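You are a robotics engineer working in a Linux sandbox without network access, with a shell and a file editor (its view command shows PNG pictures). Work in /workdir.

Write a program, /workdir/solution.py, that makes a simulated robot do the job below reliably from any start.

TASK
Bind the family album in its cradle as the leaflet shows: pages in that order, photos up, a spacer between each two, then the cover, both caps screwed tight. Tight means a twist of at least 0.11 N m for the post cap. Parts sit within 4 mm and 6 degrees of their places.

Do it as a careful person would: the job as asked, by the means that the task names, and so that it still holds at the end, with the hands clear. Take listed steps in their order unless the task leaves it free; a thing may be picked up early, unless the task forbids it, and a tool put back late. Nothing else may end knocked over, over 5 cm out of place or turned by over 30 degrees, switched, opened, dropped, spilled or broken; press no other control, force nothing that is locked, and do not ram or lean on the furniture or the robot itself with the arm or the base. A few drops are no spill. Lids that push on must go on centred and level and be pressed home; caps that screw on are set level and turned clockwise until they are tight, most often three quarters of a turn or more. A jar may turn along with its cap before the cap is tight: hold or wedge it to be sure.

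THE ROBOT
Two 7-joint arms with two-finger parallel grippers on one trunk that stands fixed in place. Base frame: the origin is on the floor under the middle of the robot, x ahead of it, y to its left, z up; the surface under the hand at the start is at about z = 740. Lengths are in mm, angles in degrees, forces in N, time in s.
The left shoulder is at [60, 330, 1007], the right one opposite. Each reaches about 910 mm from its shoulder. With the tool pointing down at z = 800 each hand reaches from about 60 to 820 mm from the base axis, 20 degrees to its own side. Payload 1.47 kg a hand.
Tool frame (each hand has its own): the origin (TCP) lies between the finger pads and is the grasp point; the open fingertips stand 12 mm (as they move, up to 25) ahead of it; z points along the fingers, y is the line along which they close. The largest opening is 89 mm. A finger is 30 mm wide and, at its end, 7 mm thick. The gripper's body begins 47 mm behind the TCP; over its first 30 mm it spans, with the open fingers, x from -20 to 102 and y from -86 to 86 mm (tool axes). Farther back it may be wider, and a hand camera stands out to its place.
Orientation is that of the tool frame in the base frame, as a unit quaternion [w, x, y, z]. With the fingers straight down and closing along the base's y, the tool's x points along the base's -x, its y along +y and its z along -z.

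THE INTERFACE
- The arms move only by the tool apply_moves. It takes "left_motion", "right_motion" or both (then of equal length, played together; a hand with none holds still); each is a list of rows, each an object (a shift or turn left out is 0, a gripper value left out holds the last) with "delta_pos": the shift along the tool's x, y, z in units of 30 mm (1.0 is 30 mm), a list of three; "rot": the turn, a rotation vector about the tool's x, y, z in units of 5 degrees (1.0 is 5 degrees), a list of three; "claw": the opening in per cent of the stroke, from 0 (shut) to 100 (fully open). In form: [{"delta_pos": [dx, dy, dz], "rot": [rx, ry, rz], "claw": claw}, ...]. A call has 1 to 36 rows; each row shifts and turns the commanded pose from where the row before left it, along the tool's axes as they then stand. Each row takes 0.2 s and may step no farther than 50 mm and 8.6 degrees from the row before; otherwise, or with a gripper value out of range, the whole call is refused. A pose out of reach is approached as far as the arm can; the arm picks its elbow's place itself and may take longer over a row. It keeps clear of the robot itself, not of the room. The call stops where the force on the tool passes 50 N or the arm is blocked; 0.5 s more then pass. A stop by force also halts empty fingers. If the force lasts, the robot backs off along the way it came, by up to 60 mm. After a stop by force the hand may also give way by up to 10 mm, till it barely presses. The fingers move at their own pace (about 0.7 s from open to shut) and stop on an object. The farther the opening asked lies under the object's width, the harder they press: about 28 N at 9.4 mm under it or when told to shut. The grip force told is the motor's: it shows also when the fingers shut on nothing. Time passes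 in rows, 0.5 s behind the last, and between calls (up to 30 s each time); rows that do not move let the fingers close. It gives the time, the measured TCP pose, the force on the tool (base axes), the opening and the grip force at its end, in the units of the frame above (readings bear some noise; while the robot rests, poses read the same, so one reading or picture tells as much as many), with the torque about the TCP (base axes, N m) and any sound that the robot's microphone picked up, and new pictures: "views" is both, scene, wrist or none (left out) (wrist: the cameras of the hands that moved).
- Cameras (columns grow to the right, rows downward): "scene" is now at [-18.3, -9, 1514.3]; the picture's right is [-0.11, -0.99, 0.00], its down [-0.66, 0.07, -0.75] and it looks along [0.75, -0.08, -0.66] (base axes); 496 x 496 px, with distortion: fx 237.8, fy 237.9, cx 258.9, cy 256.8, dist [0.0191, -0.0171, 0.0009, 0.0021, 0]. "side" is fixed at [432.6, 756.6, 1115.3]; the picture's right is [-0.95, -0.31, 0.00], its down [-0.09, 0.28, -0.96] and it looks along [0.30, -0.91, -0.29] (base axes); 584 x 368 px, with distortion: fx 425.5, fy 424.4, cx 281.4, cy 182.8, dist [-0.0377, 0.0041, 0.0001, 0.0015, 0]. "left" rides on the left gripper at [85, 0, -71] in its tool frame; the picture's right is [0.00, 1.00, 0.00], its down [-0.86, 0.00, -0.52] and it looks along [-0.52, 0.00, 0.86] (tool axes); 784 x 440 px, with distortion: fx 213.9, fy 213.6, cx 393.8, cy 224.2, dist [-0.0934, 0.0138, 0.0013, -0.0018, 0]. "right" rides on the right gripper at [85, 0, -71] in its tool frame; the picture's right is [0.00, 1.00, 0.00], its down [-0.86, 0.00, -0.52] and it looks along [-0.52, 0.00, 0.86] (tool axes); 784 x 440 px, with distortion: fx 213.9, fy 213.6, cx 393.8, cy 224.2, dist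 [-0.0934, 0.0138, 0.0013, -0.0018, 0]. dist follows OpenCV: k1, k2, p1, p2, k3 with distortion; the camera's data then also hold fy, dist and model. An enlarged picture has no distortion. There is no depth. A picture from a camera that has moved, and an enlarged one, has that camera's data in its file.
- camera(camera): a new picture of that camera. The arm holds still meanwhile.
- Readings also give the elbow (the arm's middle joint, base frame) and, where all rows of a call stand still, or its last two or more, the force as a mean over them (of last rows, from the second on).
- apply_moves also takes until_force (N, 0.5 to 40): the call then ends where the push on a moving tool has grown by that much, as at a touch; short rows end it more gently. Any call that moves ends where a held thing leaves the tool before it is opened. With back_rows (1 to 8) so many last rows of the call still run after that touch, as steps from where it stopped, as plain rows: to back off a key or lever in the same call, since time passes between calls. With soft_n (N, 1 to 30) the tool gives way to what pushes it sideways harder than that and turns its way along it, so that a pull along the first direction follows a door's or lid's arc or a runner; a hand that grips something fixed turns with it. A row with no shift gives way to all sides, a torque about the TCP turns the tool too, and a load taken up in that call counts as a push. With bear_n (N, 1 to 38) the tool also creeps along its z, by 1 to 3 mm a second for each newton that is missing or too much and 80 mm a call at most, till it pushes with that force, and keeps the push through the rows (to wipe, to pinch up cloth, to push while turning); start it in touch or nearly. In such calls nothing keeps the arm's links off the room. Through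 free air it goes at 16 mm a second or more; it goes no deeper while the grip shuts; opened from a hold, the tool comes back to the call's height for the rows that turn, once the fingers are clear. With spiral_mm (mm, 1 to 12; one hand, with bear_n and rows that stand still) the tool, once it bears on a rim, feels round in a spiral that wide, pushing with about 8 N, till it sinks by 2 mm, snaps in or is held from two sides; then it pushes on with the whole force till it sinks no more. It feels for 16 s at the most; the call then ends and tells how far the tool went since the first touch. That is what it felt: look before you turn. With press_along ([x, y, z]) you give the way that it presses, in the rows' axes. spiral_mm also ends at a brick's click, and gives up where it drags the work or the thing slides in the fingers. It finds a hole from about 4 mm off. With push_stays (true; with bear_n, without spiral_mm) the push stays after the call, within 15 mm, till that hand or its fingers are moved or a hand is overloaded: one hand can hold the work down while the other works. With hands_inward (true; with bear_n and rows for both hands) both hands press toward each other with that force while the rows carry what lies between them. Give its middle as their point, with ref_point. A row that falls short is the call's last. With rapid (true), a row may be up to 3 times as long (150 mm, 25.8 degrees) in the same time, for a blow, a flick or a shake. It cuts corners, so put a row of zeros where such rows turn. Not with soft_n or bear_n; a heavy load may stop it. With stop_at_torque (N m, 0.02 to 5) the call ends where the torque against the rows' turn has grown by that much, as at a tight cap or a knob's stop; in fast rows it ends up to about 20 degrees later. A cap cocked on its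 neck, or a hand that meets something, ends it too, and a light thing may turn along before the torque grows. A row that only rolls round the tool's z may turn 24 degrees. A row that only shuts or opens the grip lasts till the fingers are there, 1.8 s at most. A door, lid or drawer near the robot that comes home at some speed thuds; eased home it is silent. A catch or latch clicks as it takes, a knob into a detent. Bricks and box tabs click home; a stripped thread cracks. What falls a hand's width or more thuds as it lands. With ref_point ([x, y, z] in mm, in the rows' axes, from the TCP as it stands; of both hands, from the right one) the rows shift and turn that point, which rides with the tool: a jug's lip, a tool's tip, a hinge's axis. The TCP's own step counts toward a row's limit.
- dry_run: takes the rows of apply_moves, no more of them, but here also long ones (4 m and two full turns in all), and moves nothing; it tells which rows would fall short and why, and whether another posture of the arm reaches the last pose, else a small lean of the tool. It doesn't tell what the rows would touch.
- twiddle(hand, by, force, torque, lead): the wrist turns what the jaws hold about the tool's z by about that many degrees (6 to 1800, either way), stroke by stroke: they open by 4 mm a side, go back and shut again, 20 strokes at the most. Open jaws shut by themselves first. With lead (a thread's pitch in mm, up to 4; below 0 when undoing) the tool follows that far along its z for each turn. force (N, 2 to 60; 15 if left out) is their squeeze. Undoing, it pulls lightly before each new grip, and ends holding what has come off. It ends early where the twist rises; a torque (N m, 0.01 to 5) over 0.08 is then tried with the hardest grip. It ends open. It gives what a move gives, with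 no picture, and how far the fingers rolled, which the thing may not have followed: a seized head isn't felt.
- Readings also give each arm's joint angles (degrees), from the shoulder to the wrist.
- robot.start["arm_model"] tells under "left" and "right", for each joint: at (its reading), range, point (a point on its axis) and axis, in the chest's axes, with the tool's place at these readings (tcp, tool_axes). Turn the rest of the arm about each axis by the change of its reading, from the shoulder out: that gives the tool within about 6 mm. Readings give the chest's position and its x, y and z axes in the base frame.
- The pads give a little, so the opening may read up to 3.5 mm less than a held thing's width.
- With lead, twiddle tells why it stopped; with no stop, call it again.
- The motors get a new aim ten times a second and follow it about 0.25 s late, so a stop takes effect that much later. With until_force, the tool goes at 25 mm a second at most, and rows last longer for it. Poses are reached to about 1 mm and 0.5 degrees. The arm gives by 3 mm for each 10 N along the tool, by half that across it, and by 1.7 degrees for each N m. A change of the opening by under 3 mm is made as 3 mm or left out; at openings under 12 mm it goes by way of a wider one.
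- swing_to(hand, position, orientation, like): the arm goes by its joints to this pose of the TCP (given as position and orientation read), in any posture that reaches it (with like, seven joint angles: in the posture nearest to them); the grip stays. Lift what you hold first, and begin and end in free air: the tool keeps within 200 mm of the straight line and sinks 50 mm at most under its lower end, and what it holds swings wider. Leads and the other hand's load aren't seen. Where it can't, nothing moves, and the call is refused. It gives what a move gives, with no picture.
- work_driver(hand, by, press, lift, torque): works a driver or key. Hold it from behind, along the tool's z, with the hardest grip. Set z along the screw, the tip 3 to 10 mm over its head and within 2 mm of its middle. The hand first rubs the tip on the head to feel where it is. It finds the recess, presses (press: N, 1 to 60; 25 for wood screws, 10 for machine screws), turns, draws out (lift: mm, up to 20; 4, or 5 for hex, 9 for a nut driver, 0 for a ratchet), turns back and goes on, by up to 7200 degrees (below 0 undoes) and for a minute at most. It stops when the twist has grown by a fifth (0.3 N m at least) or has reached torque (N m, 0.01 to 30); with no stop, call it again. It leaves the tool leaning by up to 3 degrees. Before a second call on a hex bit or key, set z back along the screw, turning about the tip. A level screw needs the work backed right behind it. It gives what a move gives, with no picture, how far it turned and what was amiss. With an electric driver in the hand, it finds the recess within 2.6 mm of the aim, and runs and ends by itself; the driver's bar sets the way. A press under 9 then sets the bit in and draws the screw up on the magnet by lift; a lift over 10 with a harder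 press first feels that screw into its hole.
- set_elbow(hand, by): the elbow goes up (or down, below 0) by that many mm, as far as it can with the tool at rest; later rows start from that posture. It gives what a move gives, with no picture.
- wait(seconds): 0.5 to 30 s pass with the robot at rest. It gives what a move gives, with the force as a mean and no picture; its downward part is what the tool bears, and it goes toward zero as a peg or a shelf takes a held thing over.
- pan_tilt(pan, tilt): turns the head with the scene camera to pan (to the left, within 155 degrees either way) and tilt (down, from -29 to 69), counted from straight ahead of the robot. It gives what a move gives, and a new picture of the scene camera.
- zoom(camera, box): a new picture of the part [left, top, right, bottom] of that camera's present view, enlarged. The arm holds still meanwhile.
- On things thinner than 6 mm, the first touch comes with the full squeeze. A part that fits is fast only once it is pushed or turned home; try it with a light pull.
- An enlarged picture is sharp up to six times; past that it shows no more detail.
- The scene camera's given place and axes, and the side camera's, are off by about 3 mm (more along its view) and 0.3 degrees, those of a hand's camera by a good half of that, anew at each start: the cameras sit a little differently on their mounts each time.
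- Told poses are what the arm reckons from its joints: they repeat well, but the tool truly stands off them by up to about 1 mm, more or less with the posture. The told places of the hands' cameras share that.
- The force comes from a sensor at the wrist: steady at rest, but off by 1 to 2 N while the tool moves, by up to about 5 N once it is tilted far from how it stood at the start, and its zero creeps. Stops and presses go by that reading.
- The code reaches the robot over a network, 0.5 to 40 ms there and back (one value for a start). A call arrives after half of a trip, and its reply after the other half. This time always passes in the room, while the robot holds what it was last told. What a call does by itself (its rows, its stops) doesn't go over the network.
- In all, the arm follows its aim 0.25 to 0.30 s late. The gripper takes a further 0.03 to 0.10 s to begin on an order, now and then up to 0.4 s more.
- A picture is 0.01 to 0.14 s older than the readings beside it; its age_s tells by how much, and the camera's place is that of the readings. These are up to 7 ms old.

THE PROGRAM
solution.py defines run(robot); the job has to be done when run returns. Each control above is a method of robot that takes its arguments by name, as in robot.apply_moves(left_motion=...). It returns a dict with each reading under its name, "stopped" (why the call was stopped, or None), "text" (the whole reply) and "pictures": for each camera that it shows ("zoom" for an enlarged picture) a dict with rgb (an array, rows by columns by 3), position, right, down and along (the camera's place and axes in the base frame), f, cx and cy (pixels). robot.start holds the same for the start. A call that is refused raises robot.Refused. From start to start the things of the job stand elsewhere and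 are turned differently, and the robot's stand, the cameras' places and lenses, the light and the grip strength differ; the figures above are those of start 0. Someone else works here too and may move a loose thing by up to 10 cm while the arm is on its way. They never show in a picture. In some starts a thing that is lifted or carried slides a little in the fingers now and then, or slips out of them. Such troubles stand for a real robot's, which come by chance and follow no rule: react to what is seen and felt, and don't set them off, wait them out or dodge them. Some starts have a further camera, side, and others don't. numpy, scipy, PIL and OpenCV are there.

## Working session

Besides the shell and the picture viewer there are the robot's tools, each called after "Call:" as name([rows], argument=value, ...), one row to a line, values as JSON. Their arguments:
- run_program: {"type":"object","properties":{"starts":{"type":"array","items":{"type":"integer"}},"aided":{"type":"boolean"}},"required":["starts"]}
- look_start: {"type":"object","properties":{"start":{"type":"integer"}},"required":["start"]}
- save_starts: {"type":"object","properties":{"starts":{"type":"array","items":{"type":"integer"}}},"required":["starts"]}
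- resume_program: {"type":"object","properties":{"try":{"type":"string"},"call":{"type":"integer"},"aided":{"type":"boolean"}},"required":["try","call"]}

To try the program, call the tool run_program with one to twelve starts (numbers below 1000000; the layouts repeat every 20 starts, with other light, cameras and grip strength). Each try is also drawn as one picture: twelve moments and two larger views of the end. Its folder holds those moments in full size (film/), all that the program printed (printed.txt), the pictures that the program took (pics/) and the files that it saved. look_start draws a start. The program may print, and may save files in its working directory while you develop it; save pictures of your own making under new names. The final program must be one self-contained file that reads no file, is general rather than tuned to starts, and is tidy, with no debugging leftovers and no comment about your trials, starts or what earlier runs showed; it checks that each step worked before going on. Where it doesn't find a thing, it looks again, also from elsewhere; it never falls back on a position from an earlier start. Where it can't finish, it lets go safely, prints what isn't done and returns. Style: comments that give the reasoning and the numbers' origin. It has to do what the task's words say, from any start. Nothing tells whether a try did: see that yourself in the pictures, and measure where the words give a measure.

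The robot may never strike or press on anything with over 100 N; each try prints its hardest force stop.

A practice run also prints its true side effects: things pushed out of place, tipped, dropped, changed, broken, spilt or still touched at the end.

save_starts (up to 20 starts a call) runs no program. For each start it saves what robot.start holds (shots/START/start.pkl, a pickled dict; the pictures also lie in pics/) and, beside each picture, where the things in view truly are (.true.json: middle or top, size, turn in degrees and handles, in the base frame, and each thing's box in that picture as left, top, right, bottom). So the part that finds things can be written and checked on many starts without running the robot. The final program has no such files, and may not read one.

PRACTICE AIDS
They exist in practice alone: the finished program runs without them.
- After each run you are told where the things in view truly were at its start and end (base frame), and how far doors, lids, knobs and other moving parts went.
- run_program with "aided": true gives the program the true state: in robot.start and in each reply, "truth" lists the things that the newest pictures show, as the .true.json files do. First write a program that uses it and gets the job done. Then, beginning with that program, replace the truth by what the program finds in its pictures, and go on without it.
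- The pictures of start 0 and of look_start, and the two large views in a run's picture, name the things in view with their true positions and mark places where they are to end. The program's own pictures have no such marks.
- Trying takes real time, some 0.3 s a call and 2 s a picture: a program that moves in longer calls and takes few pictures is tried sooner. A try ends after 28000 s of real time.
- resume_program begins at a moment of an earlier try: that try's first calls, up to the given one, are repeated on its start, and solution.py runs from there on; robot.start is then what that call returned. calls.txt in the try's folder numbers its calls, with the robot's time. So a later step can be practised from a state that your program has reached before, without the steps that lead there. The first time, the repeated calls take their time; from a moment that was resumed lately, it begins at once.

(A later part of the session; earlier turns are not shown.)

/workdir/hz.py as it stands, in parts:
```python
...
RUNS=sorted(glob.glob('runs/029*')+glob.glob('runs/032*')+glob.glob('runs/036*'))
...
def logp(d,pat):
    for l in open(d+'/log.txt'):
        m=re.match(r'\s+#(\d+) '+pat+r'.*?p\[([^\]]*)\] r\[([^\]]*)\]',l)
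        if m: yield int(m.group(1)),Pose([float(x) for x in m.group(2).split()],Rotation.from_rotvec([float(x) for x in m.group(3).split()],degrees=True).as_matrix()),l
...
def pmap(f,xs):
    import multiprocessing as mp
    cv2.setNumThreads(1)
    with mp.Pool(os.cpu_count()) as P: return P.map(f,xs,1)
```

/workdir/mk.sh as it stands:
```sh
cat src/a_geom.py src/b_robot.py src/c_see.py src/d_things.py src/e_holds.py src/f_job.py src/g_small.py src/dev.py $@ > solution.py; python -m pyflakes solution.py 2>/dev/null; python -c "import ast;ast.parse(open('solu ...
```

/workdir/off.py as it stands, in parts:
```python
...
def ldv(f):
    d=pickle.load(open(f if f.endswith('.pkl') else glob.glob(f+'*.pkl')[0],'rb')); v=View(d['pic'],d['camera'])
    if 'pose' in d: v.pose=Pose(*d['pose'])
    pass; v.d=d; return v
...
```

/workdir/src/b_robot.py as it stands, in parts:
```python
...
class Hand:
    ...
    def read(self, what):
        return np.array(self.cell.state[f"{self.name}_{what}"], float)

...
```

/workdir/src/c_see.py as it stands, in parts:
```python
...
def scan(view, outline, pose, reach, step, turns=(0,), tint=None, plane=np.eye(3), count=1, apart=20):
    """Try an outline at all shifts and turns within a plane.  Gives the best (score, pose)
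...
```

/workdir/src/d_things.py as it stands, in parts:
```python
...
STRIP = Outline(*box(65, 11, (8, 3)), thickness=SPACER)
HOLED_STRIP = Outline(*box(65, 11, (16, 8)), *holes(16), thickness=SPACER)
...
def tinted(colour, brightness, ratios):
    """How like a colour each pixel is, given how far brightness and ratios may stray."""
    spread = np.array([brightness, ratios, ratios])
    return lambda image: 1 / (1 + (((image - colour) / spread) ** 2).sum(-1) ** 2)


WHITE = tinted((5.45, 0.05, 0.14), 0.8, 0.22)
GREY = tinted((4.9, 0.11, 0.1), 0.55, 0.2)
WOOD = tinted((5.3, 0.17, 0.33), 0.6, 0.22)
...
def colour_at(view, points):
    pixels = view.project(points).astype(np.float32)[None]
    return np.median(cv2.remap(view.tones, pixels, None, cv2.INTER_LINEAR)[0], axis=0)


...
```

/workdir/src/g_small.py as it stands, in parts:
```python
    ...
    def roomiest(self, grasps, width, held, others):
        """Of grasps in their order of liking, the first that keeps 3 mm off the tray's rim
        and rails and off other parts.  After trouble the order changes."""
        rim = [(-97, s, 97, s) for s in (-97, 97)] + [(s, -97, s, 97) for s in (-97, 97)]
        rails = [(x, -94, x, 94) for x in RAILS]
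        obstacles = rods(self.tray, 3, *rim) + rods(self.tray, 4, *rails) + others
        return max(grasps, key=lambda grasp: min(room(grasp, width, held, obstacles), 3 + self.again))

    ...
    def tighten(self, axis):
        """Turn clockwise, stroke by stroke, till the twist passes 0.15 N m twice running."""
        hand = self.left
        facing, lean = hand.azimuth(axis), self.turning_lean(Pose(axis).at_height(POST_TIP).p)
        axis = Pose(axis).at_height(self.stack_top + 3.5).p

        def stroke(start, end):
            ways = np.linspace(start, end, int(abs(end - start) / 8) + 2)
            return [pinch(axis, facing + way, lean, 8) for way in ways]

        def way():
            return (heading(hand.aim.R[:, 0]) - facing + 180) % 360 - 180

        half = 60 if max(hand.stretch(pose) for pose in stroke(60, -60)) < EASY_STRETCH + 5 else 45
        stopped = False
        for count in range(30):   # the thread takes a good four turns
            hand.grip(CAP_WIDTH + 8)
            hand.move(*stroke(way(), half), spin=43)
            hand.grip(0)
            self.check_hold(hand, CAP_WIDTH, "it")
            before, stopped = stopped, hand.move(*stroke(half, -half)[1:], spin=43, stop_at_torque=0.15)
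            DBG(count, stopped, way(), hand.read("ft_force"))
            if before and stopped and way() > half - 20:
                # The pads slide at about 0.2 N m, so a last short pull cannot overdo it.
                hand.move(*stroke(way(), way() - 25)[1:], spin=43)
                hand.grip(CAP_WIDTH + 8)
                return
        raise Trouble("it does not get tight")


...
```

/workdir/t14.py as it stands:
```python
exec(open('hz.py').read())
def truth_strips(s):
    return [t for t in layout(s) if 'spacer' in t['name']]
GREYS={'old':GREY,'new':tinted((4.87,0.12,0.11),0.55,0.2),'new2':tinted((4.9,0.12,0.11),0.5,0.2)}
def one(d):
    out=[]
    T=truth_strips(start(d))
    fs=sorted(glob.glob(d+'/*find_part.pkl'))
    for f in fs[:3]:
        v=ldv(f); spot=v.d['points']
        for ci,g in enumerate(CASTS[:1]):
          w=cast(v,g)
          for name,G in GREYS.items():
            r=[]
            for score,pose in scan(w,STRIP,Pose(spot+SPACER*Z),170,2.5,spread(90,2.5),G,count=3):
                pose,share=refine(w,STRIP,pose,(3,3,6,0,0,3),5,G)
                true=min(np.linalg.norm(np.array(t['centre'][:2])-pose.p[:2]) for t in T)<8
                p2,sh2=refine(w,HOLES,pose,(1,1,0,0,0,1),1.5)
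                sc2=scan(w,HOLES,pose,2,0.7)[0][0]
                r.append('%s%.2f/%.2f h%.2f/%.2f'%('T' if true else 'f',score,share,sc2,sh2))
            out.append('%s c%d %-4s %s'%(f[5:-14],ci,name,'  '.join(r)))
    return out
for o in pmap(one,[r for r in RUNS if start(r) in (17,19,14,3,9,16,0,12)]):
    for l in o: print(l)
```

```bash
cd /workdir; cat > t20.py <<'E'
exec(open('hz.py').read())
GREYS={'old':GREY,'new':tinted((4.7,0.11,0.1),0.9,0.2),'new2':tinted((4.7,0.11,0.1),0.75,0.22)}
def one(d):
    out=[]
    for pat,outl,reach,plane in (('locate: see_held_spacer',HOLED_STRIP,(5,2),1),('locate: take_spacer',HOLED_STRIP,6,0),('locate: check_stack',STRIP,(6,10),0)):
        res={k:[] for k in GREYS}; cols=[]
        for n,p,l in list(logp(d,pat))[:6]:
            if pat.endswith('stack') and 'add_spacer' not in ''.join(x for x in open(d+'/log.txt').read().split(l)[0].split('\n')[-2:]): continue
            v=ldv(d+'/%03d'%n)
            cols.append(colour_at(v,p@[[x,y,0] for x in (-55,-25,25,55) for y in (-7,7)]))
            for k,G in GREYS.items():
                res[k].append(scan(v,outl,p,reach,1,(0,),G,p.R if plane else np.eye(3))[0][0])
        if cols: out.append('%s %s '%(pat[8:],np.min(cols,0))+' '.join('%s %.2f'%(k,min(r)) for k,r in res.items()))
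    return d[5:]+' | '+' | '.join(out)
for o in pmap(one,[r for r in RUNS if '029' not in r]): print(o)
E
time python t20.py
```

```text
032_start10 | see_held_spacer [4.4  0.12 0.08] old 0.43 new 0.65 new2 0.64 | take_spacer [4.7  0.14 0.11] old 0.64 new 0.73 new2 0.72 | check_stack [4.78 0.15 0.11] old 0.75 new 0.77 new2 0.77
032_start11 | see_held_spacer [4.5  0.05 0.07] old 0.43 new 0.62 new2 0.61 | take_spacer [4.86 0.1  0.14] old 0.64 new 0.73 new2 0.72 | check_stack [4.74 0.1  0.13] old 0.68 new 0.71 new2 0.71
032_start12 | see_held_spacer [4.56 0.1  0.08] old 0.58 new 0.68 new2 0.67 | take_spacer [4.92 0.11 0.1 ] old 0.69 new 0.72 new2 0.71 | check_stack [4.7  0.12 0.1 ] old 0.68 new 0.69 new2 0.69
032_start13 | see_held_spacer [4.55 0.12 0.06] old 0.55 new 0.66 new2 0.65 | take_spacer [4.83 0.12 0.07] old 0.69 new 0.72 new2 0.71 | check_stack [4.74 0.13 0.08] old 0.72 new 0.73 new2 0.72
032_start14 | see_held_spacer [4.68 0.11 0.08] old 0.62 new 0.68 new2 0.67 | take_spacer [4.92 0.12 0.11] old 0.71 new 0.72 new2 0.71 | check_stack [4.72 0.13 0.12] old 0.67 new 0.67 new2 0.67
032_start15 | see_held_spacer [4.27 0.13 0.08] old 0.35 new 0.63 new2 0.60 | take_spacer [4.61 0.14 0.11] old 0.53 new 0.70 new2 0.69 | check_stack [4.73 0.15 0.13] old 0.69 new 0.75 new2 0.75
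032_start16 | 
032_start17 | see_held_spacer [4.35 0.11 0.11] old 0.42 new 0.64 new2 0.60 | take_spacer [5.02 0.09 0.12] old 0.02 new 0.03 new2 0.04 | check_stack [4.83 0.13 0.11] old 0.77 new 0.79 new2 0.80
032_start18 | see_held_spacer [4.5  0.1  0.07] old 0.54 new 0.67 new2 0.66 | take_spacer [4.7  0.11 0.09] old 0.67 new 0.73 new2 0.73 | check_stack [4.8  0.13 0.1 ] old 0.71 new 0.73 new2 0.73
032_start19 | see_held_spacer [4.67 0.1  0.06] old 0.55 new 0.66 new2 0.65 | take_spacer [ 4.98 -0.3   0.11] old 0.03 new 0.05 new2 0.05 | check_stack [4.92 0.13 0.12] old 0.78 new 0.77 new2 0.76
032_start3 | see_held_spacer [4.68 0.14 0.12] old 0.58 new 0.67 new2 0.66 | take_spacer [4.8  0.18 0.15] old 0.66 new 0.68 new2 0.69 | check_stack [4.8  0.17 0.14] old 0.63 new 0.65 new2 0.66
032_start9 | see_held_spacer [4.71 0.07 0.08] old 0.62 new 0.67 new2 0.66 | take_spacer [4.92 0.1  0.11] old 0.67 new 0.69 new2 0.68 | check_stack [4.75 0.11 0.12] old 0.67 new 0.66 new2 0.66
036_start101 | 
036_start102 | see_held_spacer [4.46 0.14 0.11] old 0.42 new 0.62 new2 0.60 | take_spacer [4.79 0.15 0.12] old 0.60 new 0.69 new2 0.68 | check_stack [4.79 0.15 0.15] old 0.69 new 0.68 new2 0.68
036_start104 | see_held_spacer [4.47 0.16 0.09] old 0.39 new 0.61 new2 0.60 | take_spacer [4.8  0.2  0.14] old 0.58 new 0.66 new2 0.67 | check_stack [4.7  0.21 0.15] old 0.60 new 0.63 new2 0.66
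036_start16 | see_held_spacer [4.27 0.13 0.13] old 0.26 new 0.59 new2 0.57 | take_spacer [4.43 0.15 0.15] old 0.38 new 0.67 new2 0.66
036_start17 | see_held_spacer [4.35 0.11 0.11] old 0.42 new 0.64 new2 0.61 | take_spacer [4.96 0.11 0.11] old 0.62 new 0.70 new2 0.67 | check_stack [4.78 0.11 0.12] old 0.73 new 0.74 new2 0.74
036_start18 | see_held_spacer [4.53 0.09 0.07] old 0.56 new 0.67 new2 0.67 | take_spacer [4.74 0.11 0.09] old 0.68 new 0.73 new2 0.73 | check_stack [4.78 0.13 0.11] old 0.71 new 0.72 new2 0.72
036_start19 | 
036_start3 | see_held_spacer [4.7  0.14 0.11] old 0.58 new 0.64 new2 0.64 | take_spacer [4.67 0.17 0.14] old 0.64 new 0.69 new2 0.70 | check_stack [4.76 0.18 0.14] old 0.68 new 0.70 new2 0.71
real	0m6.409s
user	0m10.504s
sys	0m0.433s
```

```bash
cd /workdir; python - <<'E'
import re
def sub(f,a,b):
    s=open(f).read(); assert s.count(a)==1,(f,a,s.count(a)); open(f,'w').write(s.replace(a,b))
sub('src/d_things.py','GREY = tinted((4.9, 0.11, 0.1), 0.55, 0.2)','GREY = tinted((4.7, 0.12, 0.1), 0.9, 0.21)')
sub('src/g_small.py','''keeps 3 mm off the tray's rim
        and rails and off other parts.  After trouble the order changes."""''','''keeps 3 mm off the tray's rim
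        and rails and off other parts; after trouble, farther."""''')
sub('src/g_small.py','passes 0.15 N m twice running','passes 0.125 N m twice running')
sub('src/g_small.py','stop_at_torque=0.15','stop_at_torque=0.125')
sub('src/g_small.py','way() > half - 20','way() > half - 35')
sub('src/g_small.py','The pads slide at about 0.2 N m','The pads slide at 0.14 to 0.2 N m')
E
sed -i "s/^GREYS=.*/GREYS={'g':GREY}/; s/find_part.pkl/find_part*.pkl/; s/(17,19,14,3,9,16,0,12)/(17,19,16,104,15)/; s/count=3/count=5/" t14.py; python t14.py | cut -c1-160; sh mk.sh
```

```text
032_start15/019 c0 g    T0.75/1.00 h0.75/1.00  T0.72/1.00 h0.79/1.00  T0.70/1.00 h0.85/1.00  f0.52/0.73 h0.25/0.50  f0.50/0.82 h0.08/0.41
032_start15/031 c0 g    T0.74/1.00 h0.78/1.00  T0.70/1.00 h0.85/1.00  f0.52/0.82 h0.06/0.28  f0.50/0.73 h0.11/0.34  f0.47/0.73 h0.10/0.41
032_start15/045 c0 g    T0.72/1.00 h0.83/1.00  f0.55/0.86 h0.04/0.22  f0.48/0.82 h0.12/0.44  f0.46/0.64 h0.10/0.62  f0.44/0.95 h0.43/0.94
032_start17/019 c0 g    T0.72/1.00 h0.85/1.00  T0.71/1.00 h0.85/1.00  T0.70/1.00 h0.91/1.00  f0.59/0.82 h0.48/0.75  f0.55/0.82 h0.25/0.88
032_start17/031 c0 g    T0.69/1.00 h0.84/1.00  T0.63/1.00 h0.87/1.00  f0.58/0.95 h0.26/0.66  f0.56/0.86 h0.26/0.62  f0.52/0.95 h0.41/0.72
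032_start17/034 c0 g    f0.59/0.91 h0.25/0.94  f0.50/0.77 h0.46/0.88  f0.43/0.55 h0.10/0.25  f0.41/0.59 h0.08/0.34  f0.40/0.59 h0.22/0.50
032_start19/019 c0 g    T0.68/1.00 h0.82/1.00  T0.64/1.00 h0.84/1.00  T0.61/1.00 h0.82/1.00  f0.59/0.77 h0.29/0.56  f0.56/0.77 h0.20/0.41
032_start19/032 c0 g    T0.60/1.00 h0.84/1.00  f0.57/0.82 h0.27/0.50  f0.56/0.82 h0.21/0.47  T0.56/1.00 h0.88/1.00  f0.55/0.59 h0.23/0.38
032_start19/035 c0 g    f0.51/0.86 h0.40/0.56  f0.38/0.68 h0.29/0.50  f0.35/0.82 h0.20/0.81  f0.35/0.59 h0.15/0.59  f0.33/0.73 h0.23/0.78
036_start104/019_ c0 g    T0.65/1.00 h0.83/1.00  T0.63/1.00 h0.89/1.00  T0.61/1.00 h0.81/1.00  f0.48/0.77 h0.08/0.12  f0.46/0.68 h0.08/0.38
036_start104/031_ c0 g    T0.60/1.00 h0.89/1.00  T0.59/1.00 h0.82/1.00  f0.46/0.86 h0.28/0.78  f0.44/0.73 h0.07/0.22  f0.44/0.68 h0.08/0.34
036_start104/043_ c0 g    T0.62/1.00 h0.81/1.00  f0.46/0.86 h0.32/0.81  f0.45/0.68 h0.14/0.44  f0.42/0.86 h0.03/0.12  f0.42/0.82 h0.41/0.91
036_start16/021_ c0 g    T0.69/0.91 h0.89/1.00  T0.69/1.00 h0.83/1.00  T0.69/0.95 h0.83/1.00  f0.53/0.73 h0.24/0.47  f0.50/0.73 h0.09/0.12
036_start16/026_ c0 g    f0.47/0.73 h0.30/0.50  f0.45/0.73 h0.16/0.50  f0.42/0.64 h0.29/0.53  f0.41/0.68 h0.23/0.47  f0.38/0.50 h0.34/0.62
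036_start16/027_ c0 g    T0.75/1.00 h0.84/1.00  T0.71/0.95 h0.85/1.00  T0.69/1.00 h0.91/1.00  f0.53/0.82 h0.25/0.38  f0.49/0.68 h0.13/0.31
036_start17/020_ c0 g    T0.71/1.00 h0.84/1.00  T0.68/1.00 h0.89/1.00  T0.68/1.00 h0.84/1.00  f0.59/0.82 h0.40/0.84  f0.54/0.77 h0.26/0.66
036_start17/034_ c0 g    T0.72/1.00 h0.85/1.00  T0.63/1.00 h0.89/1.00  f0.58/0.91 h0.26/0.94  f0.55/0.91 h0.43/0.72  f0.54/0.77 h0.27/0.75
036_start17/047_ c0 g    f0.61/0.91 h0.27/0.69  T0.60/1.00 h0.90/1.00  f0.55/0.82 h0.27/0.69  f0.53/0.86 h0.34/0.75  f0.50/0.68 h0.27/0.59
```

Call:
run_program(starts=[200,201,202,203,204,205,206,207,208,209,210,211])

```text
start 200: the program ran to its end; ended at 438 s after 288 calls; force stops 0; side effects: none; picture: runs/037_start200/film.png
truly, at the start (base frame, mm): album page middle [642.0, -302.0, 840.0], turned -7.0 degrees; spacer strip middle [722.0, 285.0, 756.0], turned -90.0 degrees; album page middle [725.0, -312.0, 840.0], turned -7.0 degrees; spacer strip middle [722.0, 230.0, 756.0], turned -90.0 degrees; album page middle [600.0, -298.0, 840.0], turned -7.0 degrees; spacer strip middle [722.0, 175.0, 756.0], turned -90.0 degrees; album page middle [685.0, -307.0, 840.0], turned -7.0 degrees; album cover middle [761.0, -316.0, 840.0], turned 173.0 degrees; post cap middle [621.0, 265.0, 750.0], turned 124.0 degrees; post cap middle [632.0, 195.0, 750.0], turned 90.0 degrees; album back middle [710.0, -30.0, 800.0], turned -90.0 degrees; binding cradle middle [710.0, -30.0, 765.0], turned -90.0 degrees; binding tray middle [700.0, 230.0, 747.0], turned -90.0 degrees; page rack middle [678.0, -306.0, 758.0], turned -97.0 degrees
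truly, at the end (base frame, mm): album page middle [710.0, -39.0, 790.0], turned -89.0 degrees; spacer strip middle [709.0, 39.0, 801.0], turned -89.0 degrees; album page middle [710.0, -40.0, 795.0], turned -89.0 degrees; spacer strip middle [710.0, 39.0, 796.0], turned -89.0 degrees; album page middle [710.0, -40.0, 800.0], turned -89.0 degrees; spacer strip middle [710.0, 39.0, 791.0], turned -89.0 degrees; album page middle [710.0, -40.0, 803.0], turned -89.0 degrees; album cover middle [689.0, -21.0, 813.0], turned -111.0 degrees; post cap middle [621.0, 265.0, 750.0], turned 124.0 degrees; post cap middle [632.0, 195.0, 750.0], turned 90.0 degrees
the cover: the left hand did not get to [ 656. -117.  861.]: 22 mm and 0 degrees short
the cover: swing_to was refused: it found no way there; nothing moved
the cover: swing_to was refused: it found no way there; nothing moved
the cover: swing_to was refused: it found no way there; nothing moved
the cover: swing_to was refused: it found no way there; nothing moved
the cover: swing_to was refused: it found no way there; nothing moved
the cover: swing_to was refused: it found no way there; nothing moved
the cover: swing_to was refused: it found no way there; nothing moved
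Not done: the cover; squaring the album in its cradle; the far cap; the near cap; the last check of the album's place

start 201: the program ran to its end; ended at 758 s after 538 calls; force stops 0; side effects: none; picture: runs/037_start201/film.png
truly, at the start (base frame, mm): album page middle [492.0, -317.0, 840.0], turned -5.0 degrees; spacer strip middle [559.0, 284.0, 756.0], turned -94.0 degrees; album page middle [576.0, -324.0, 840.0], turned -5.0 degrees; spacer strip middle [555.0, 229.0, 756.0], turned -94.0 degrees; album page middle [451.0, -313.0, 840.0], turned -5.0 degrees; spacer strip middle [551.0, 174.0, 756.0], turned -94.0 degrees; album page middle [536.0, -321.0, 840.0], turned -5.0 degrees; album cover middle [612.0, -327.0, 840.0], turned 174.0 degrees; post cap middle [468.0, 271.0, 750.0], turned 86.0 degrees; post cap middle [463.0, 201.0, 750.0], turned 86.0 degrees; page rack middle [529.0, -320.0, 758.0], turned -95.0 degrees; album back middle [560.0, -30.0, 800.0], turned -90.0 degrees; binding cradle middle [560.0, -30.0, 765.0], turned -90.0 degrees; binding tray middle [533.0, 231.0, 747.0], turned -94.0 degrees
truly, at the end (base frame, mm): album page middle [562.0, -30.0, 793.0], turned -90.0 degrees; spacer strip middle [562.0, 49.0, 803.0], turned -89.0 degrees; album page middle [562.0, -30.0, 797.0], turned -90.0 degrees; spacer strip middle [562.0, 48.0, 799.0], turned -90.0 degrees; album page middle [562.0, -29.0, 802.0], turned -89.0 degrees; spacer strip middle [563.0, 49.0, 794.0], turned -90.0 degrees; album page middle [562.0, -29.0, 806.0], turned -89.0 degrees; album cover middle [563.0, -29.0, 808.0], turned -89.0 degrees; post cap middle [468.0, 271.0, 750.0], turned 86.0 degrees; post cap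 middle [459.0, 200.0, 750.0], turned 71.0 degrees; page rack middle [529.0, -320.0, 758.0], turned -95.0 degrees
the far cap: it has slid in the fingers
the far cap: its post is not where it was seen
the far cap: its post is not where it was seen
the far cap: its post is not where it was seen
the far cap: its post is not where it was seen
the far cap: its post is not where it was seen
the far cap: its post is not where it was seen
the far cap: its post is not where it was seen
Not done: the far cap; the near cap; the last check of the album's place

start 202: the program ran to its end; ended at 715 s after 464 calls; force stops 0; side effects: none; picture: runs/037_start202/film.png
truly, at the start (base frame, mm): album page middle [430.0, -271.0, 840.0], turned -9.0 degrees; spacer strip middle [522.0, 335.0, 756.0], turned -90.0 degrees; album page middle [513.0, -285.0, 840.0], turned -9.0 degrees; spacer strip middle [522.0, 280.0, 756.0], turned -90.0 degrees; album page middle [389.0, -264.0, 840.0], turned -9.0 degrees; spacer strip middle [522.0, 225.0, 756.0], turned -90.0 degrees; album page middle [473.0, -278.0, 840.0], turned -9.0 degrees; album cover middle [548.0, -291.0, 840.0], turned 170.0 degrees; post cap middle [432.0, 315.0, 750.0], turned 90.0 degrees; post cap middle [432.0, 245.0, 750.0], turned 90.0 degrees; album back middle [510.0, 20.0, 800.0], turned -90.0 degrees; binding cradle middle [510.0, 20.0, 765.0], turned -90.0 degrees; page rack middle [466.0, -277.0, 758.0], turned -99.0 degrees; album leaflet middle [790.0, 53.0, 873.0], turned -106.0 degrees; binding tray middle [500.0, 280.0, 747.0], turned -90.0 degrees; checked napkin middle [659.0, -583.0, 760.0], its own corners [[587.0, -534.0, 741.0], [628.0, -643.0, 741.0],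 [627.0, -619.0, 778.0], [715.0, -462.0, 743.0]], 22% lying open
truly, at the end (base frame, mm): album page middle [509.0, 21.0, 790.0], turned -91.0 degrees; spacer strip middle [511.0, 101.0, 801.0], turned -90.0 degrees; album page middle [510.0, 22.0, 795.0], turned -90.0 degrees; spacer strip middle [511.0, 100.0, 791.0], turned -91.0 degrees; album page middle [509.0, 23.0, 800.0], turned -90.0 degrees; spacer strip middle [511.0, 100.0, 796.0], turned -90.0 degrees; album page middle [509.0, 23.0, 804.0], turned -90.0 degrees; album cover middle [509.0, 23.0, 806.0], turned -90.0 degrees; post cap middle [550.0, 99.0, 813.0], turned 34.0 degrees; post cap middle [470.0, 100.0, 813.0], turned 24.0 degrees; page rack middle [466.0, -277.0, 758.0], turned -99.0 degrees; binding tray middle [500.0, 280.0, 747.0], turned -90.0 degrees
The album is bound.

start 203: the program ran to its end; ended at 442 s after 328 calls; force stops 0; side effects: none; picture: runs/037_start203/film.png
truly, at the start (base frame, mm): album page middle [493.0, -163.0, 840.0], turned -10.0 degrees; spacer strip middle [572.0, 435.0, 756.0], turned -90.0 degrees; album page middle [576.0, -178.0, 840.0], turned -10.0 degrees; spacer strip middle [572.0, 380.0, 756.0], turned -90.0 degrees; album page middle [452.0, -156.0, 840.0], turned -10.0 degrees; spacer strip middle [572.0, 325.0, 756.0], turned -90.0 degrees; album page middle [536.0, -171.0, 840.0], turned -10.0 degrees; album cover middle [611.0, -184.0, 840.0], turned 169.0 degrees; post cap middle [482.0, 415.0, 750.0], turned 90.0 degrees; post cap middle [482.0, 345.0, 750.0], turned 90.0 degrees; page rack middle [529.0, -170.0, 758.0], turned -100.0 degrees; album back middle [560.0, 120.0, 800.0], turned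 -90.0 degrees; binding cradle middle [560.0, 120.0, 765.0], turned -90.0 degrees
truly, at the end (base frame, mm): album page middle [558.0, 110.0, 791.0], turned -90.0 degrees; spacer strip middle [559.0, 188.0, 802.0], turned -90.0 degrees; album page middle [559.0, 109.0, 796.0], turned -89.0 degrees; spacer strip middle [559.0, 187.0, 792.0], turned -89.0 degrees; album page middle [437.0, -162.0, 840.0], turned 170.0 degrees; spacer strip middle [560.0, 187.0, 797.0], turned -89.0 degrees; album page middle [559.0, 109.0, 799.0], turned -89.0 degrees; album cover middle [611.0, -184.0, 840.0], turned -28.0 degrees; post cap middle [482.0, 415.0, 750.0], turned 90.0 degrees; post cap middle [482.0, 345.0, 750.0], turned 90.0 degrees; binding tray middle [550.0, 380.0, 747.0], turned -90.0 degrees
page 3: the right hand did not get to [ 447. -181.  978.]: stopped in row 5 (right hand): the held thing left the tool; the commanded pose is now the measured one
page 3: it is not where it was seen
page 3: it is not where it was seen
page 3: it is not where it was seen
page 4: it is not where it was seen
page 4: it is not where it was seen
page 4: it is not where it was seen
page 4: it is not where it was seen
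page 4: it is not where it was seen
page 4: it is not where it was seen
page 4: it is not where it was seen
page 4: it is not where it was seen
Not done: page 4; the cover; squaring the album in its cradle; the far cap; the near cap; the last check of the album's place

start 204: the program ran to its end; ended at 762 s after 458 calls; force stops 0; side effects: none; picture: runs/037_start204/film.png
truly, at the start (base frame, mm): album page middle [603.0, -221.0, 840.0], turned 8.0 degrees; spacer strip middle [699.0, 377.0, 756.0], turned -99.0 degrees; album page middle [686.0, -210.0, 840.0], turned 8.0 degrees; spacer strip middle [691.0, 323.0, 756.0], turned -99.0 degrees; album page middle [562.0, -227.0, 840.0], turned 8.0 degrees; spacer strip middle [682.0, 269.0, 756.0], turned -99.0 degrees; album page middle [646.0, -216.0, 840.0], turned 8.0 degrees; album cover middle [722.0, -205.0, 840.0], turned -173.0 degrees; post cap middle [607.0, 372.0, 750.0], turned 81.0 degrees; post cap middle [581.0, 314.0, 750.0], turned 28.0 degrees; page rack middle [639.0, -216.0, 758.0], turned -82.0 degrees; teal t-shirt middle [830.0, 623.0, 776.0], its own corners (two of the hem, then the upper outer ends) [[835.0, 544.0, 745.0], [827.0, 616.0, 745.0], [929.0, 673.0, 745.0], [754.0, 569.0, 745.0]], the middle of its top edge [853.0, 708.0, 749.0], 20% lying open; washing tub middle [840.0, 620.0, 775.0], turned 0.0 degrees
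truly, at the end (base frame, mm): album page middle [659.0, 71.0, 790.0], turned -90.0 degrees; spacer strip middle [660.0, 150.0, 801.0], turned -90.0 degrees; album page middle [659.0, 72.0, 795.0], turned -90.0 degrees; spacer strip middle [660.0, 150.0, 796.0], turned -90.0 degrees; album page middle [659.0, 72.0, 800.0], turned -90.0 degrees; spacer strip middle [660.0, 150.0, 791.0], turned -90.0 degrees; album page middle [659.0, 72.0, 804.0], turned -90.0 degrees; album cover middle [660.0, 72.0, 806.0], turned -90.0 degrees; post cap middle [620.0, 149.0, 813.0], turned 16.0 degrees; post cap middle [700.0, 149.0, 813.0], turned -27.0 degrees
The album is bound.

start 205: the program ran to its end; ended at 740 s after 460 calls; force stops 0; side effects: none; picture: runs/037_start205/film.png
truly, at the start (base frame, mm): album page middle [546.0, -373.0, 840.0], turned 1.0 degrees; spacer strip middle [602.0, 232.0, 756.0], turned -93.0 degrees; album page middle [630.0, -371.0, 840.0], turned 1.0 degrees; spacer strip middle [599.0, 177.0, 756.0], turned -93.0 degrees; album page middle [504.0, -374.0, 840.0], turned 1.0 degrees; spacer strip middle [597.0, 123.0, 756.0], turned -93.0 degrees; album page middle [589.0, -372.0, 840.0], turned 1.0 degrees; album cover middle [665.0, -370.0, 840.0], turned -179.0 degrees; post cap middle [498.0, 205.0, 750.0], turned 91.0 degrees; post cap middle [505.0, 135.0, 750.0], turned -169.0 degrees; album back middle [610.0, -80.0, 800.0], turned -90.0 degrees; page rack middle [582.0, -372.0, 758.0], turned -89.0 degrees; binding cradle middle [610.0, -80.0, 765.0], turned -90.0 degrees; binding tray middle [577.0, 178.0, 747.0], turned -93.0 degrees
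truly, at the end (base frame, mm): album page middle [609.0, -79.0, 790.0], turned -90.0 degrees; spacer strip middle [610.0, 1.0, 801.0], turned -90.0 degrees; album page middle [609.0, -78.0, 795.0], turned -90.0 degrees; spacer strip middle [611.0, 1.0, 796.0], turned -90.0 degrees; album page middle [610.0, -77.0, 800.0], turned -90.0 degrees; spacer strip middle [610.0, 0.0, 791.0], turned -90.0 degrees; album page middle [609.0, -77.0, 804.0], turned -90.0 degrees; album cover middle [610.0, -77.0, 806.0], turned -90.0 degrees; post cap middle [650.0, 0.0, 813.0], turned 15.0 degrees; post cap middle [570.0, 0.0, 813.0], turned 105.0 degrees; page rack middle [582.0, -372.0, 758.0], turned -89.0 degrees
The album is bound.

start 206: the program ran to its end; ended at 390 s after 253 calls; force stops 0; side effects: none; picture: runs/037_start206/film.png
truly, at the start (base frame, mm): album page middle [635.0, -300.0, 840.0], turned -5.0 degrees; spacer strip middle [724.0, 283.0, 756.0], turned -91.0 degrees; album page middle [718.0, -308.0, 840.0], turned -5.0 degrees; spacer strip middle [724.0, 228.0, 756.0], turned -91.0 degrees; album page middle [593.0, -297.0, 840.0], turned -5.0 degrees; spacer strip middle [723.0, 173.0, 756.0], turned -91.0 degrees; album page middle [678.0, -304.0, 840.0], turned -5.0 degrees; album cover middle [754.0, -311.0, 840.0], turned 174.0 degrees; post cap middle [634.0, 264.0, 750.0], turned 89.0 degrees; post cap middle [633.0, 194.0, 750.0], turned 89.0 degrees; album back middle [710.0, -30.0, 800.0], turned -90.0 degrees; binding cradle middle [710.0, -30.0, 765.0], turned -90.0 degrees; page rack middle [671.0, -303.0, 758.0], turned -95.0 degrees; binding tray middle [702.0, 228.0, 747.0], turned -91.0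 degrees
truly, at the end (base frame, mm): album page middle [710.0, -39.0, 790.0], turned -89.0 degrees; spacer strip middle [708.0, 38.0, 801.0], turned -89.0 degrees; album page middle [710.0, -40.0, 795.0], turned -89.0 degrees; spacer strip middle [709.0, 39.0, 791.0], turned -89.0 degrees; album page middle [710.0, -40.0, 800.0], turned -89.0 degrees; spacer strip middle [709.0, 39.0, 796.0], turned -89.0 degrees; album page middle [696.0, -21.0, 811.0], turned -110.0 degrees; album cover middle [754.0, -311.0, 840.0], turned -3.0 degrees; post cap middle [634.0, 264.0, 750.0], turned 89.0 degrees; post cap middle [633.0, 194.0, 750.0], turned 89.0 degrees
page 4: the left hand did not get to [ 657. -117.  860.]: 22 mm and 0 degrees short
page 4: swing_to was refused: it found no way there; nothing moved
page 4: swing_to was refused: it found no way there; nothing moved
page 4: swing_to was refused: it found no way there; nothing moved
page 4: swing_to was refused: it found no way there; nothing moved
page 4: swing_to was refused: it found no way there; nothing moved
page 4: swing_to was refused: it found no way there; nothing moved
page 4: swing_to was refused: it found no way there; nothing moved
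Not done: page 4; the cover; squaring the album in its cradle; the far cap; the near cap; the last check of the album's place

start 207: the program ran to its end; ended at 769 s after 458 calls; force stops 0; side effects: none; picture: runs/037_start207/film.png
truly, at the start (base frame, mm): album page middle [605.0, -192.0, 840.0], turned 7.0 degrees; spacer strip middle [678.0, 436.0, 756.0], turned -101.0 degrees; album page middle [689.0, -183.0, 840.0], turned 7.0 degrees; spacer strip middle [668.0, 382.0, 756.0], turned -101.0 degrees; album page middle [563.0, -197.0, 840.0], turned 7.0 degrees; spacer strip middle [658.0, 328.0, 756.0], turned -101.0 degrees; album page middle [648.0, -187.0, 840.0], turned 7.0 degrees; album cover middle [724.0, -178.0, 840.0], turned -174.0 degrees; post cap middle [587.0, 441.0, 750.0], turned 64.0 degrees; post cap middle [564.0, 379.0, 750.0], turned -120.0 degrees; album back middle [660.0, 120.0, 800.0], turned -90.0 degrees; binding cradle middle [660.0, 120.0, 765.0], turned -90.0 degrees; page rack middle [641.0, -188.0, 758.0], turned -83.0 degrees; binding tray middle [646.0, 386.0, 747.0], turned -101.0 degrees
truly, at the end (base frame, mm): album page middle [659.0, 121.0, 790.0], turned -90.0 degrees; spacer strip middle [660.0, 200.0, 796.0], turned -90.0 degrees; album page middle [659.0, 122.0, 795.0], turned -90.0 degrees; spacer strip middle [660.0, 200.0, 801.0], turned -90.0 degrees; album page middle [659.0, 122.0, 800.0], turned -90.0 degrees; spacer strip middle [660.0, 200.0, 791.0], turned -90.0 degrees; album page middle [660.0, 122.0, 804.0], turned -90.0 degrees; album cover middle [660.0, 122.0, 806.0], turned -90.0 degrees; post cap middle [619.0, 200.0, 813.0], turned 37.0 degrees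; post cap middle [699.0, 200.0, 813.0], turned -148.0 degrees
truly, parts that move: brown carton back bottom flap turns from 90 (shut) to 0 (open) degrees: 0 at the start, 0 to 0 on the way, 0 at the end; brown carton left bottom flap turns from 90 (shut) to 0 (open) degrees: 0 at the start, 0 to 0 on the way, 0 at the end
The album is bound.

start 208: the program ran to its end; ended at 749 s after 460 calls; force stops 0; side effects: none; picture: runs/037_start208/film.png
truly, at the start (base frame, mm): album page middle [579.0, -292.0, 840.0], turned 25.0 degrees; spacer strip middle [710.0, 329.0, 756.0], turned -99.0 degrees; album page middle [656.0, -257.0, 840.0], turned 25.0 degrees; spacer strip middle [701.0, 275.0, 756.0], turned -99.0 degrees; album page middle [541.0, -310.0, 840.0], turned 25.0 degrees; spacer strip middle [692.0, 220.0, 756.0], turned -99.0 degrees; album page middle [619.0, -274.0, 840.0], turned 25.0 degrees; album cover middle [688.0, -242.0, 840.0], turned -156.0 degrees; post cap middle [618.0, 323.0, 750.0], turned 81.0 degrees; post cap middle [607.0, 254.0, 750.0], turned 81.0 degrees; album back middle [660.0, 20.0, 800.0], turned -90.0 degrees; binding cradle middle [660.0, 20.0, 765.0], turned -90.0 degrees; page rack middle [612.0, -277.0, 758.0], turned -65.0 degrees; binding tray middle [679.0, 278.0, 747.0], turned -99.0 degrees
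truly, at the end (base frame, mm): album page middle [659.0, 20.0, 790.0], turned -90.0 degrees; spacer strip middle [660.0, 100.0, 796.0], turned -91.0 degrees; album page middle [658.0, 20.0, 795.0], turned -90.0 degrees; spacer strip middle [660.0, 100.0, 801.0], turned -90.0 degrees; album page middle [659.0, 22.0, 800.0], turned -90.0 degrees; spacer strip middle [661.0, 100.0, 791.0], turned -90.0 degrees; album page middle [659.0, 22.0, 804.0], turned -90.0 degrees; album cover middle [660.0, 22.0, 806.0], turned -90.0 degrees; post cap middle [620.0, 99.0, 813.0], turned 40.0 degrees; post cap middle [700.0, 99.0, 813.0], turned 50.0 degrees
The album is bound.

start 209: the program ran to its end; ended at 774 s after 485 calls; force stops 0; side effects: none; picture: runs/037_start209/film.png
truly, at the start (base frame, mm): album page middle [445.0, -256.0, 840.0], turned -4.0 degrees; spacer strip middle [560.0, 331.0, 756.0], turned -101.0 degrees; album page middle [529.0, -263.0, 840.0], turned -4.0 degrees; spacer strip middle [549.0, 277.0, 756.0], turned -101.0 degrees; album page middle [403.0, -253.0, 840.0], turned -4.0 degrees; spacer strip middle [539.0, 223.0, 756.0], turned -101.0 degrees; album page middle [489.0, -260.0, 840.0], turned -4.0 degrees; album cover middle [565.0, -266.0, 840.0], turned 175.0 degrees; post cap middle [467.0, 328.0, 750.0], turned 79.0 degrees; post cap middle [455.0, 259.0, 750.0], turned 79.0 degrees; album back middle [510.0, 20.0, 800.0], turned -90.0 degrees; binding cradle middle [510.0, 20.0, 765.0], turned -90.0 degrees; page rack middle [481.0, -259.0, 758.0], turned -94.0 degrees; binding tray middle [528.0, 281.0, 747.0], turned -101.0 degrees
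truly, at the end (base frame, mm): album page middle [509.0, 20.0, 790.0], turned -91.0 degrees; spacer strip middle [511.0, 99.0, 801.0], turned -91.0 degrees; album page middle [510.0, 20.0, 795.0], turned -91.0 degrees; spacer strip middle [512.0, 99.0, 796.0], turned -91.0 degrees; album page middle [510.0, 21.0, 800.0], turned -91.0 degrees; spacer strip middle [512.0, 99.0, 791.0], turned -91.0 degrees; album page middle [510.0, 21.0, 804.0], turned -91.0 degrees; album cover middle [510.0, 21.0, 806.0], turned -91.0 degrees; post cap middle [471.0, 99.0, 813.0], turned 14.0 degrees; post cap middle [551.0, 98.0, 813.0], turned 23.0 degrees; page rack middle [481.0, -259.0, 758.0], turned -94.0 degrees
the near cap: it is not in the left hand
The album is bound.

start 210: the program ran to its end; ended at 971 s after 631 calls; force stops 0; side effects: none; picture: runs/037_start210/film.png
truly, at the start (base frame, mm): album page middle [488.0, -243.0, 840.0], turned 17.0 degrees; spacer strip middle [544.0, 378.0, 756.0], turned -94.0 degrees; album page middle [568.0, -219.0, 840.0], turned 17.0 degrees; spacer strip middle [540.0, 323.0, 756.0], turned -94.0 degrees; album page middle [447.0, -255.0, 840.0], turned 17.0 degrees; spacer strip middle [537.0, 268.0, 756.0], turned -94.0 degrees; album page middle [529.0, -231.0, 840.0], turned 17.0 degrees; album cover middle [602.0, -209.0, 840.0], turned -164.0 degrees; post cap middle [453.0, 364.0, 750.0], turned 86.0 degrees; post cap middle [448.0, 294.0, 750.0], turned 86.0 degrees; album back middle [560.0, 70.0, 800.0], turned -90.0 degrees; binding cradle middle [560.0, 70.0, 765.0], turned -90.0 degrees; page rack middle [522.0, -233.0, 758.0], turned -73.0 degrees; binding tray middle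 [518.0, 325.0, 747.0], turned -94.0 degrees
truly, at the end (base frame, mm): album page middle [559.0, 71.0, 790.0], turned -91.0 degrees; spacer strip middle [560.0, 149.0, 791.0], turned -90.0 degrees; album page middle [559.0, 71.0, 795.0], turned -90.0 degrees; spacer strip middle [561.0, 150.0, 796.0], turned -90.0 degrees; album page middle [559.0, 71.0, 800.0], turned -91.0 degrees; spacer strip middle [561.0, 149.0, 801.0], turned -91.0 degrees; album page middle [560.0, 71.0, 804.0], turned -91.0 degrees; album cover middle [560.0, 71.0, 806.0], turned -91.0 degrees; post cap middle [520.0, 149.0, 813.0], turned -98.0 degrees; post cap middle [600.0, 148.0, 813.0], turned 42.0 degrees; binding tray middle [519.0, 326.0, 747.0], turned -94.0 degrees
the cover: the right hand did not get to [ 610. -232.  977.]: stopped in row 5 (right hand): the held thing left the tool; the commanded pose is now the measured one
the far cap: the left hand did not get to [561. 163. 867.]: stopped in row 5 (left hand): the held thing left the tool; the commanded pose is now the measured one
the near cap: the fingers met something beside it
the near cap: the left hand did not get to [431. 329. 912.]: 80 mm and 28 degrees short
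the near cap: the left hand did not get to [432. 329. 912.]: 76 mm and 26 degrees short
the near cap: the left hand did not get to [430. 326. 912.]: 84 mm and 29 degrees short
The album is bound.

start 211: the program ran to its end; ended at 743 s after 473 calls; force stops 0; side effects: none; picture: runs/037_start211/film.png
truly, at the start (base frame, mm): album page middle [483.0, -146.0, 840.0], turned -1.0 degrees; spacer strip middle [557.0, 434.0, 756.0], turned -93.0 degrees; album page middle [567.0, -147.0, 840.0], turned -1.0 degrees; spacer strip middle [554.0, 379.0, 756.0], turned -93.0 degrees; album page middle [441.0, -145.0, 840.0], turned -1.0 degrees; spacer strip middle [551.0, 325.0, 756.0], turned -93.0 degrees; album page middle [526.0, -146.0, 840.0], turned -1.0 degrees; album cover middle [602.0, -148.0, 840.0], turned 178.0 degrees; post cap middle [451.0, 433.0, 750.0], turned -115.0 degrees; post cap middle [462.0, 349.0, 750.0], turned 87.0 degrees; album back middle [560.0, 120.0, 800.0], turned -90.0 degrees; binding cradle middle [560.0, 120.0, 765.0], turned -90.0 degrees; page rack middle [519.0, -146.0, 758.0], turned -91.0 degrees; binding tray middle [532.0, 381.0, 747.0], turned -93.0 degrees
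truly, at the end (base frame, mm): album page middle [559.0, 121.0, 790.0], turned -91.0 degrees; spacer strip middle [561.0, 200.0, 801.0], turned -91.0 degrees; album page middle [559.0, 121.0, 795.0], turned -91.0 degrees; spacer strip middle [560.0, 200.0, 796.0], turned -90.0 degrees; album page middle [559.0, 122.0, 800.0], turned -91.0 degrees; spacer strip middle [561.0, 199.0, 791.0], turned -91.0 degrees; album page middle [559.0, 122.0, 804.0], turned -91.0 degrees; album cover middle [560.0, 122.0, 806.0], turned -91.0 degrees; post cap middle [520.0, 199.0, 813.0], turned -178.0 degrees; post cap middle [600.0, 199.0, 813.0], turned -83.0 degrees; binding tray middle [532.0, 381.0, 747.0], turned -93.0 degrees
The album is bound.
```

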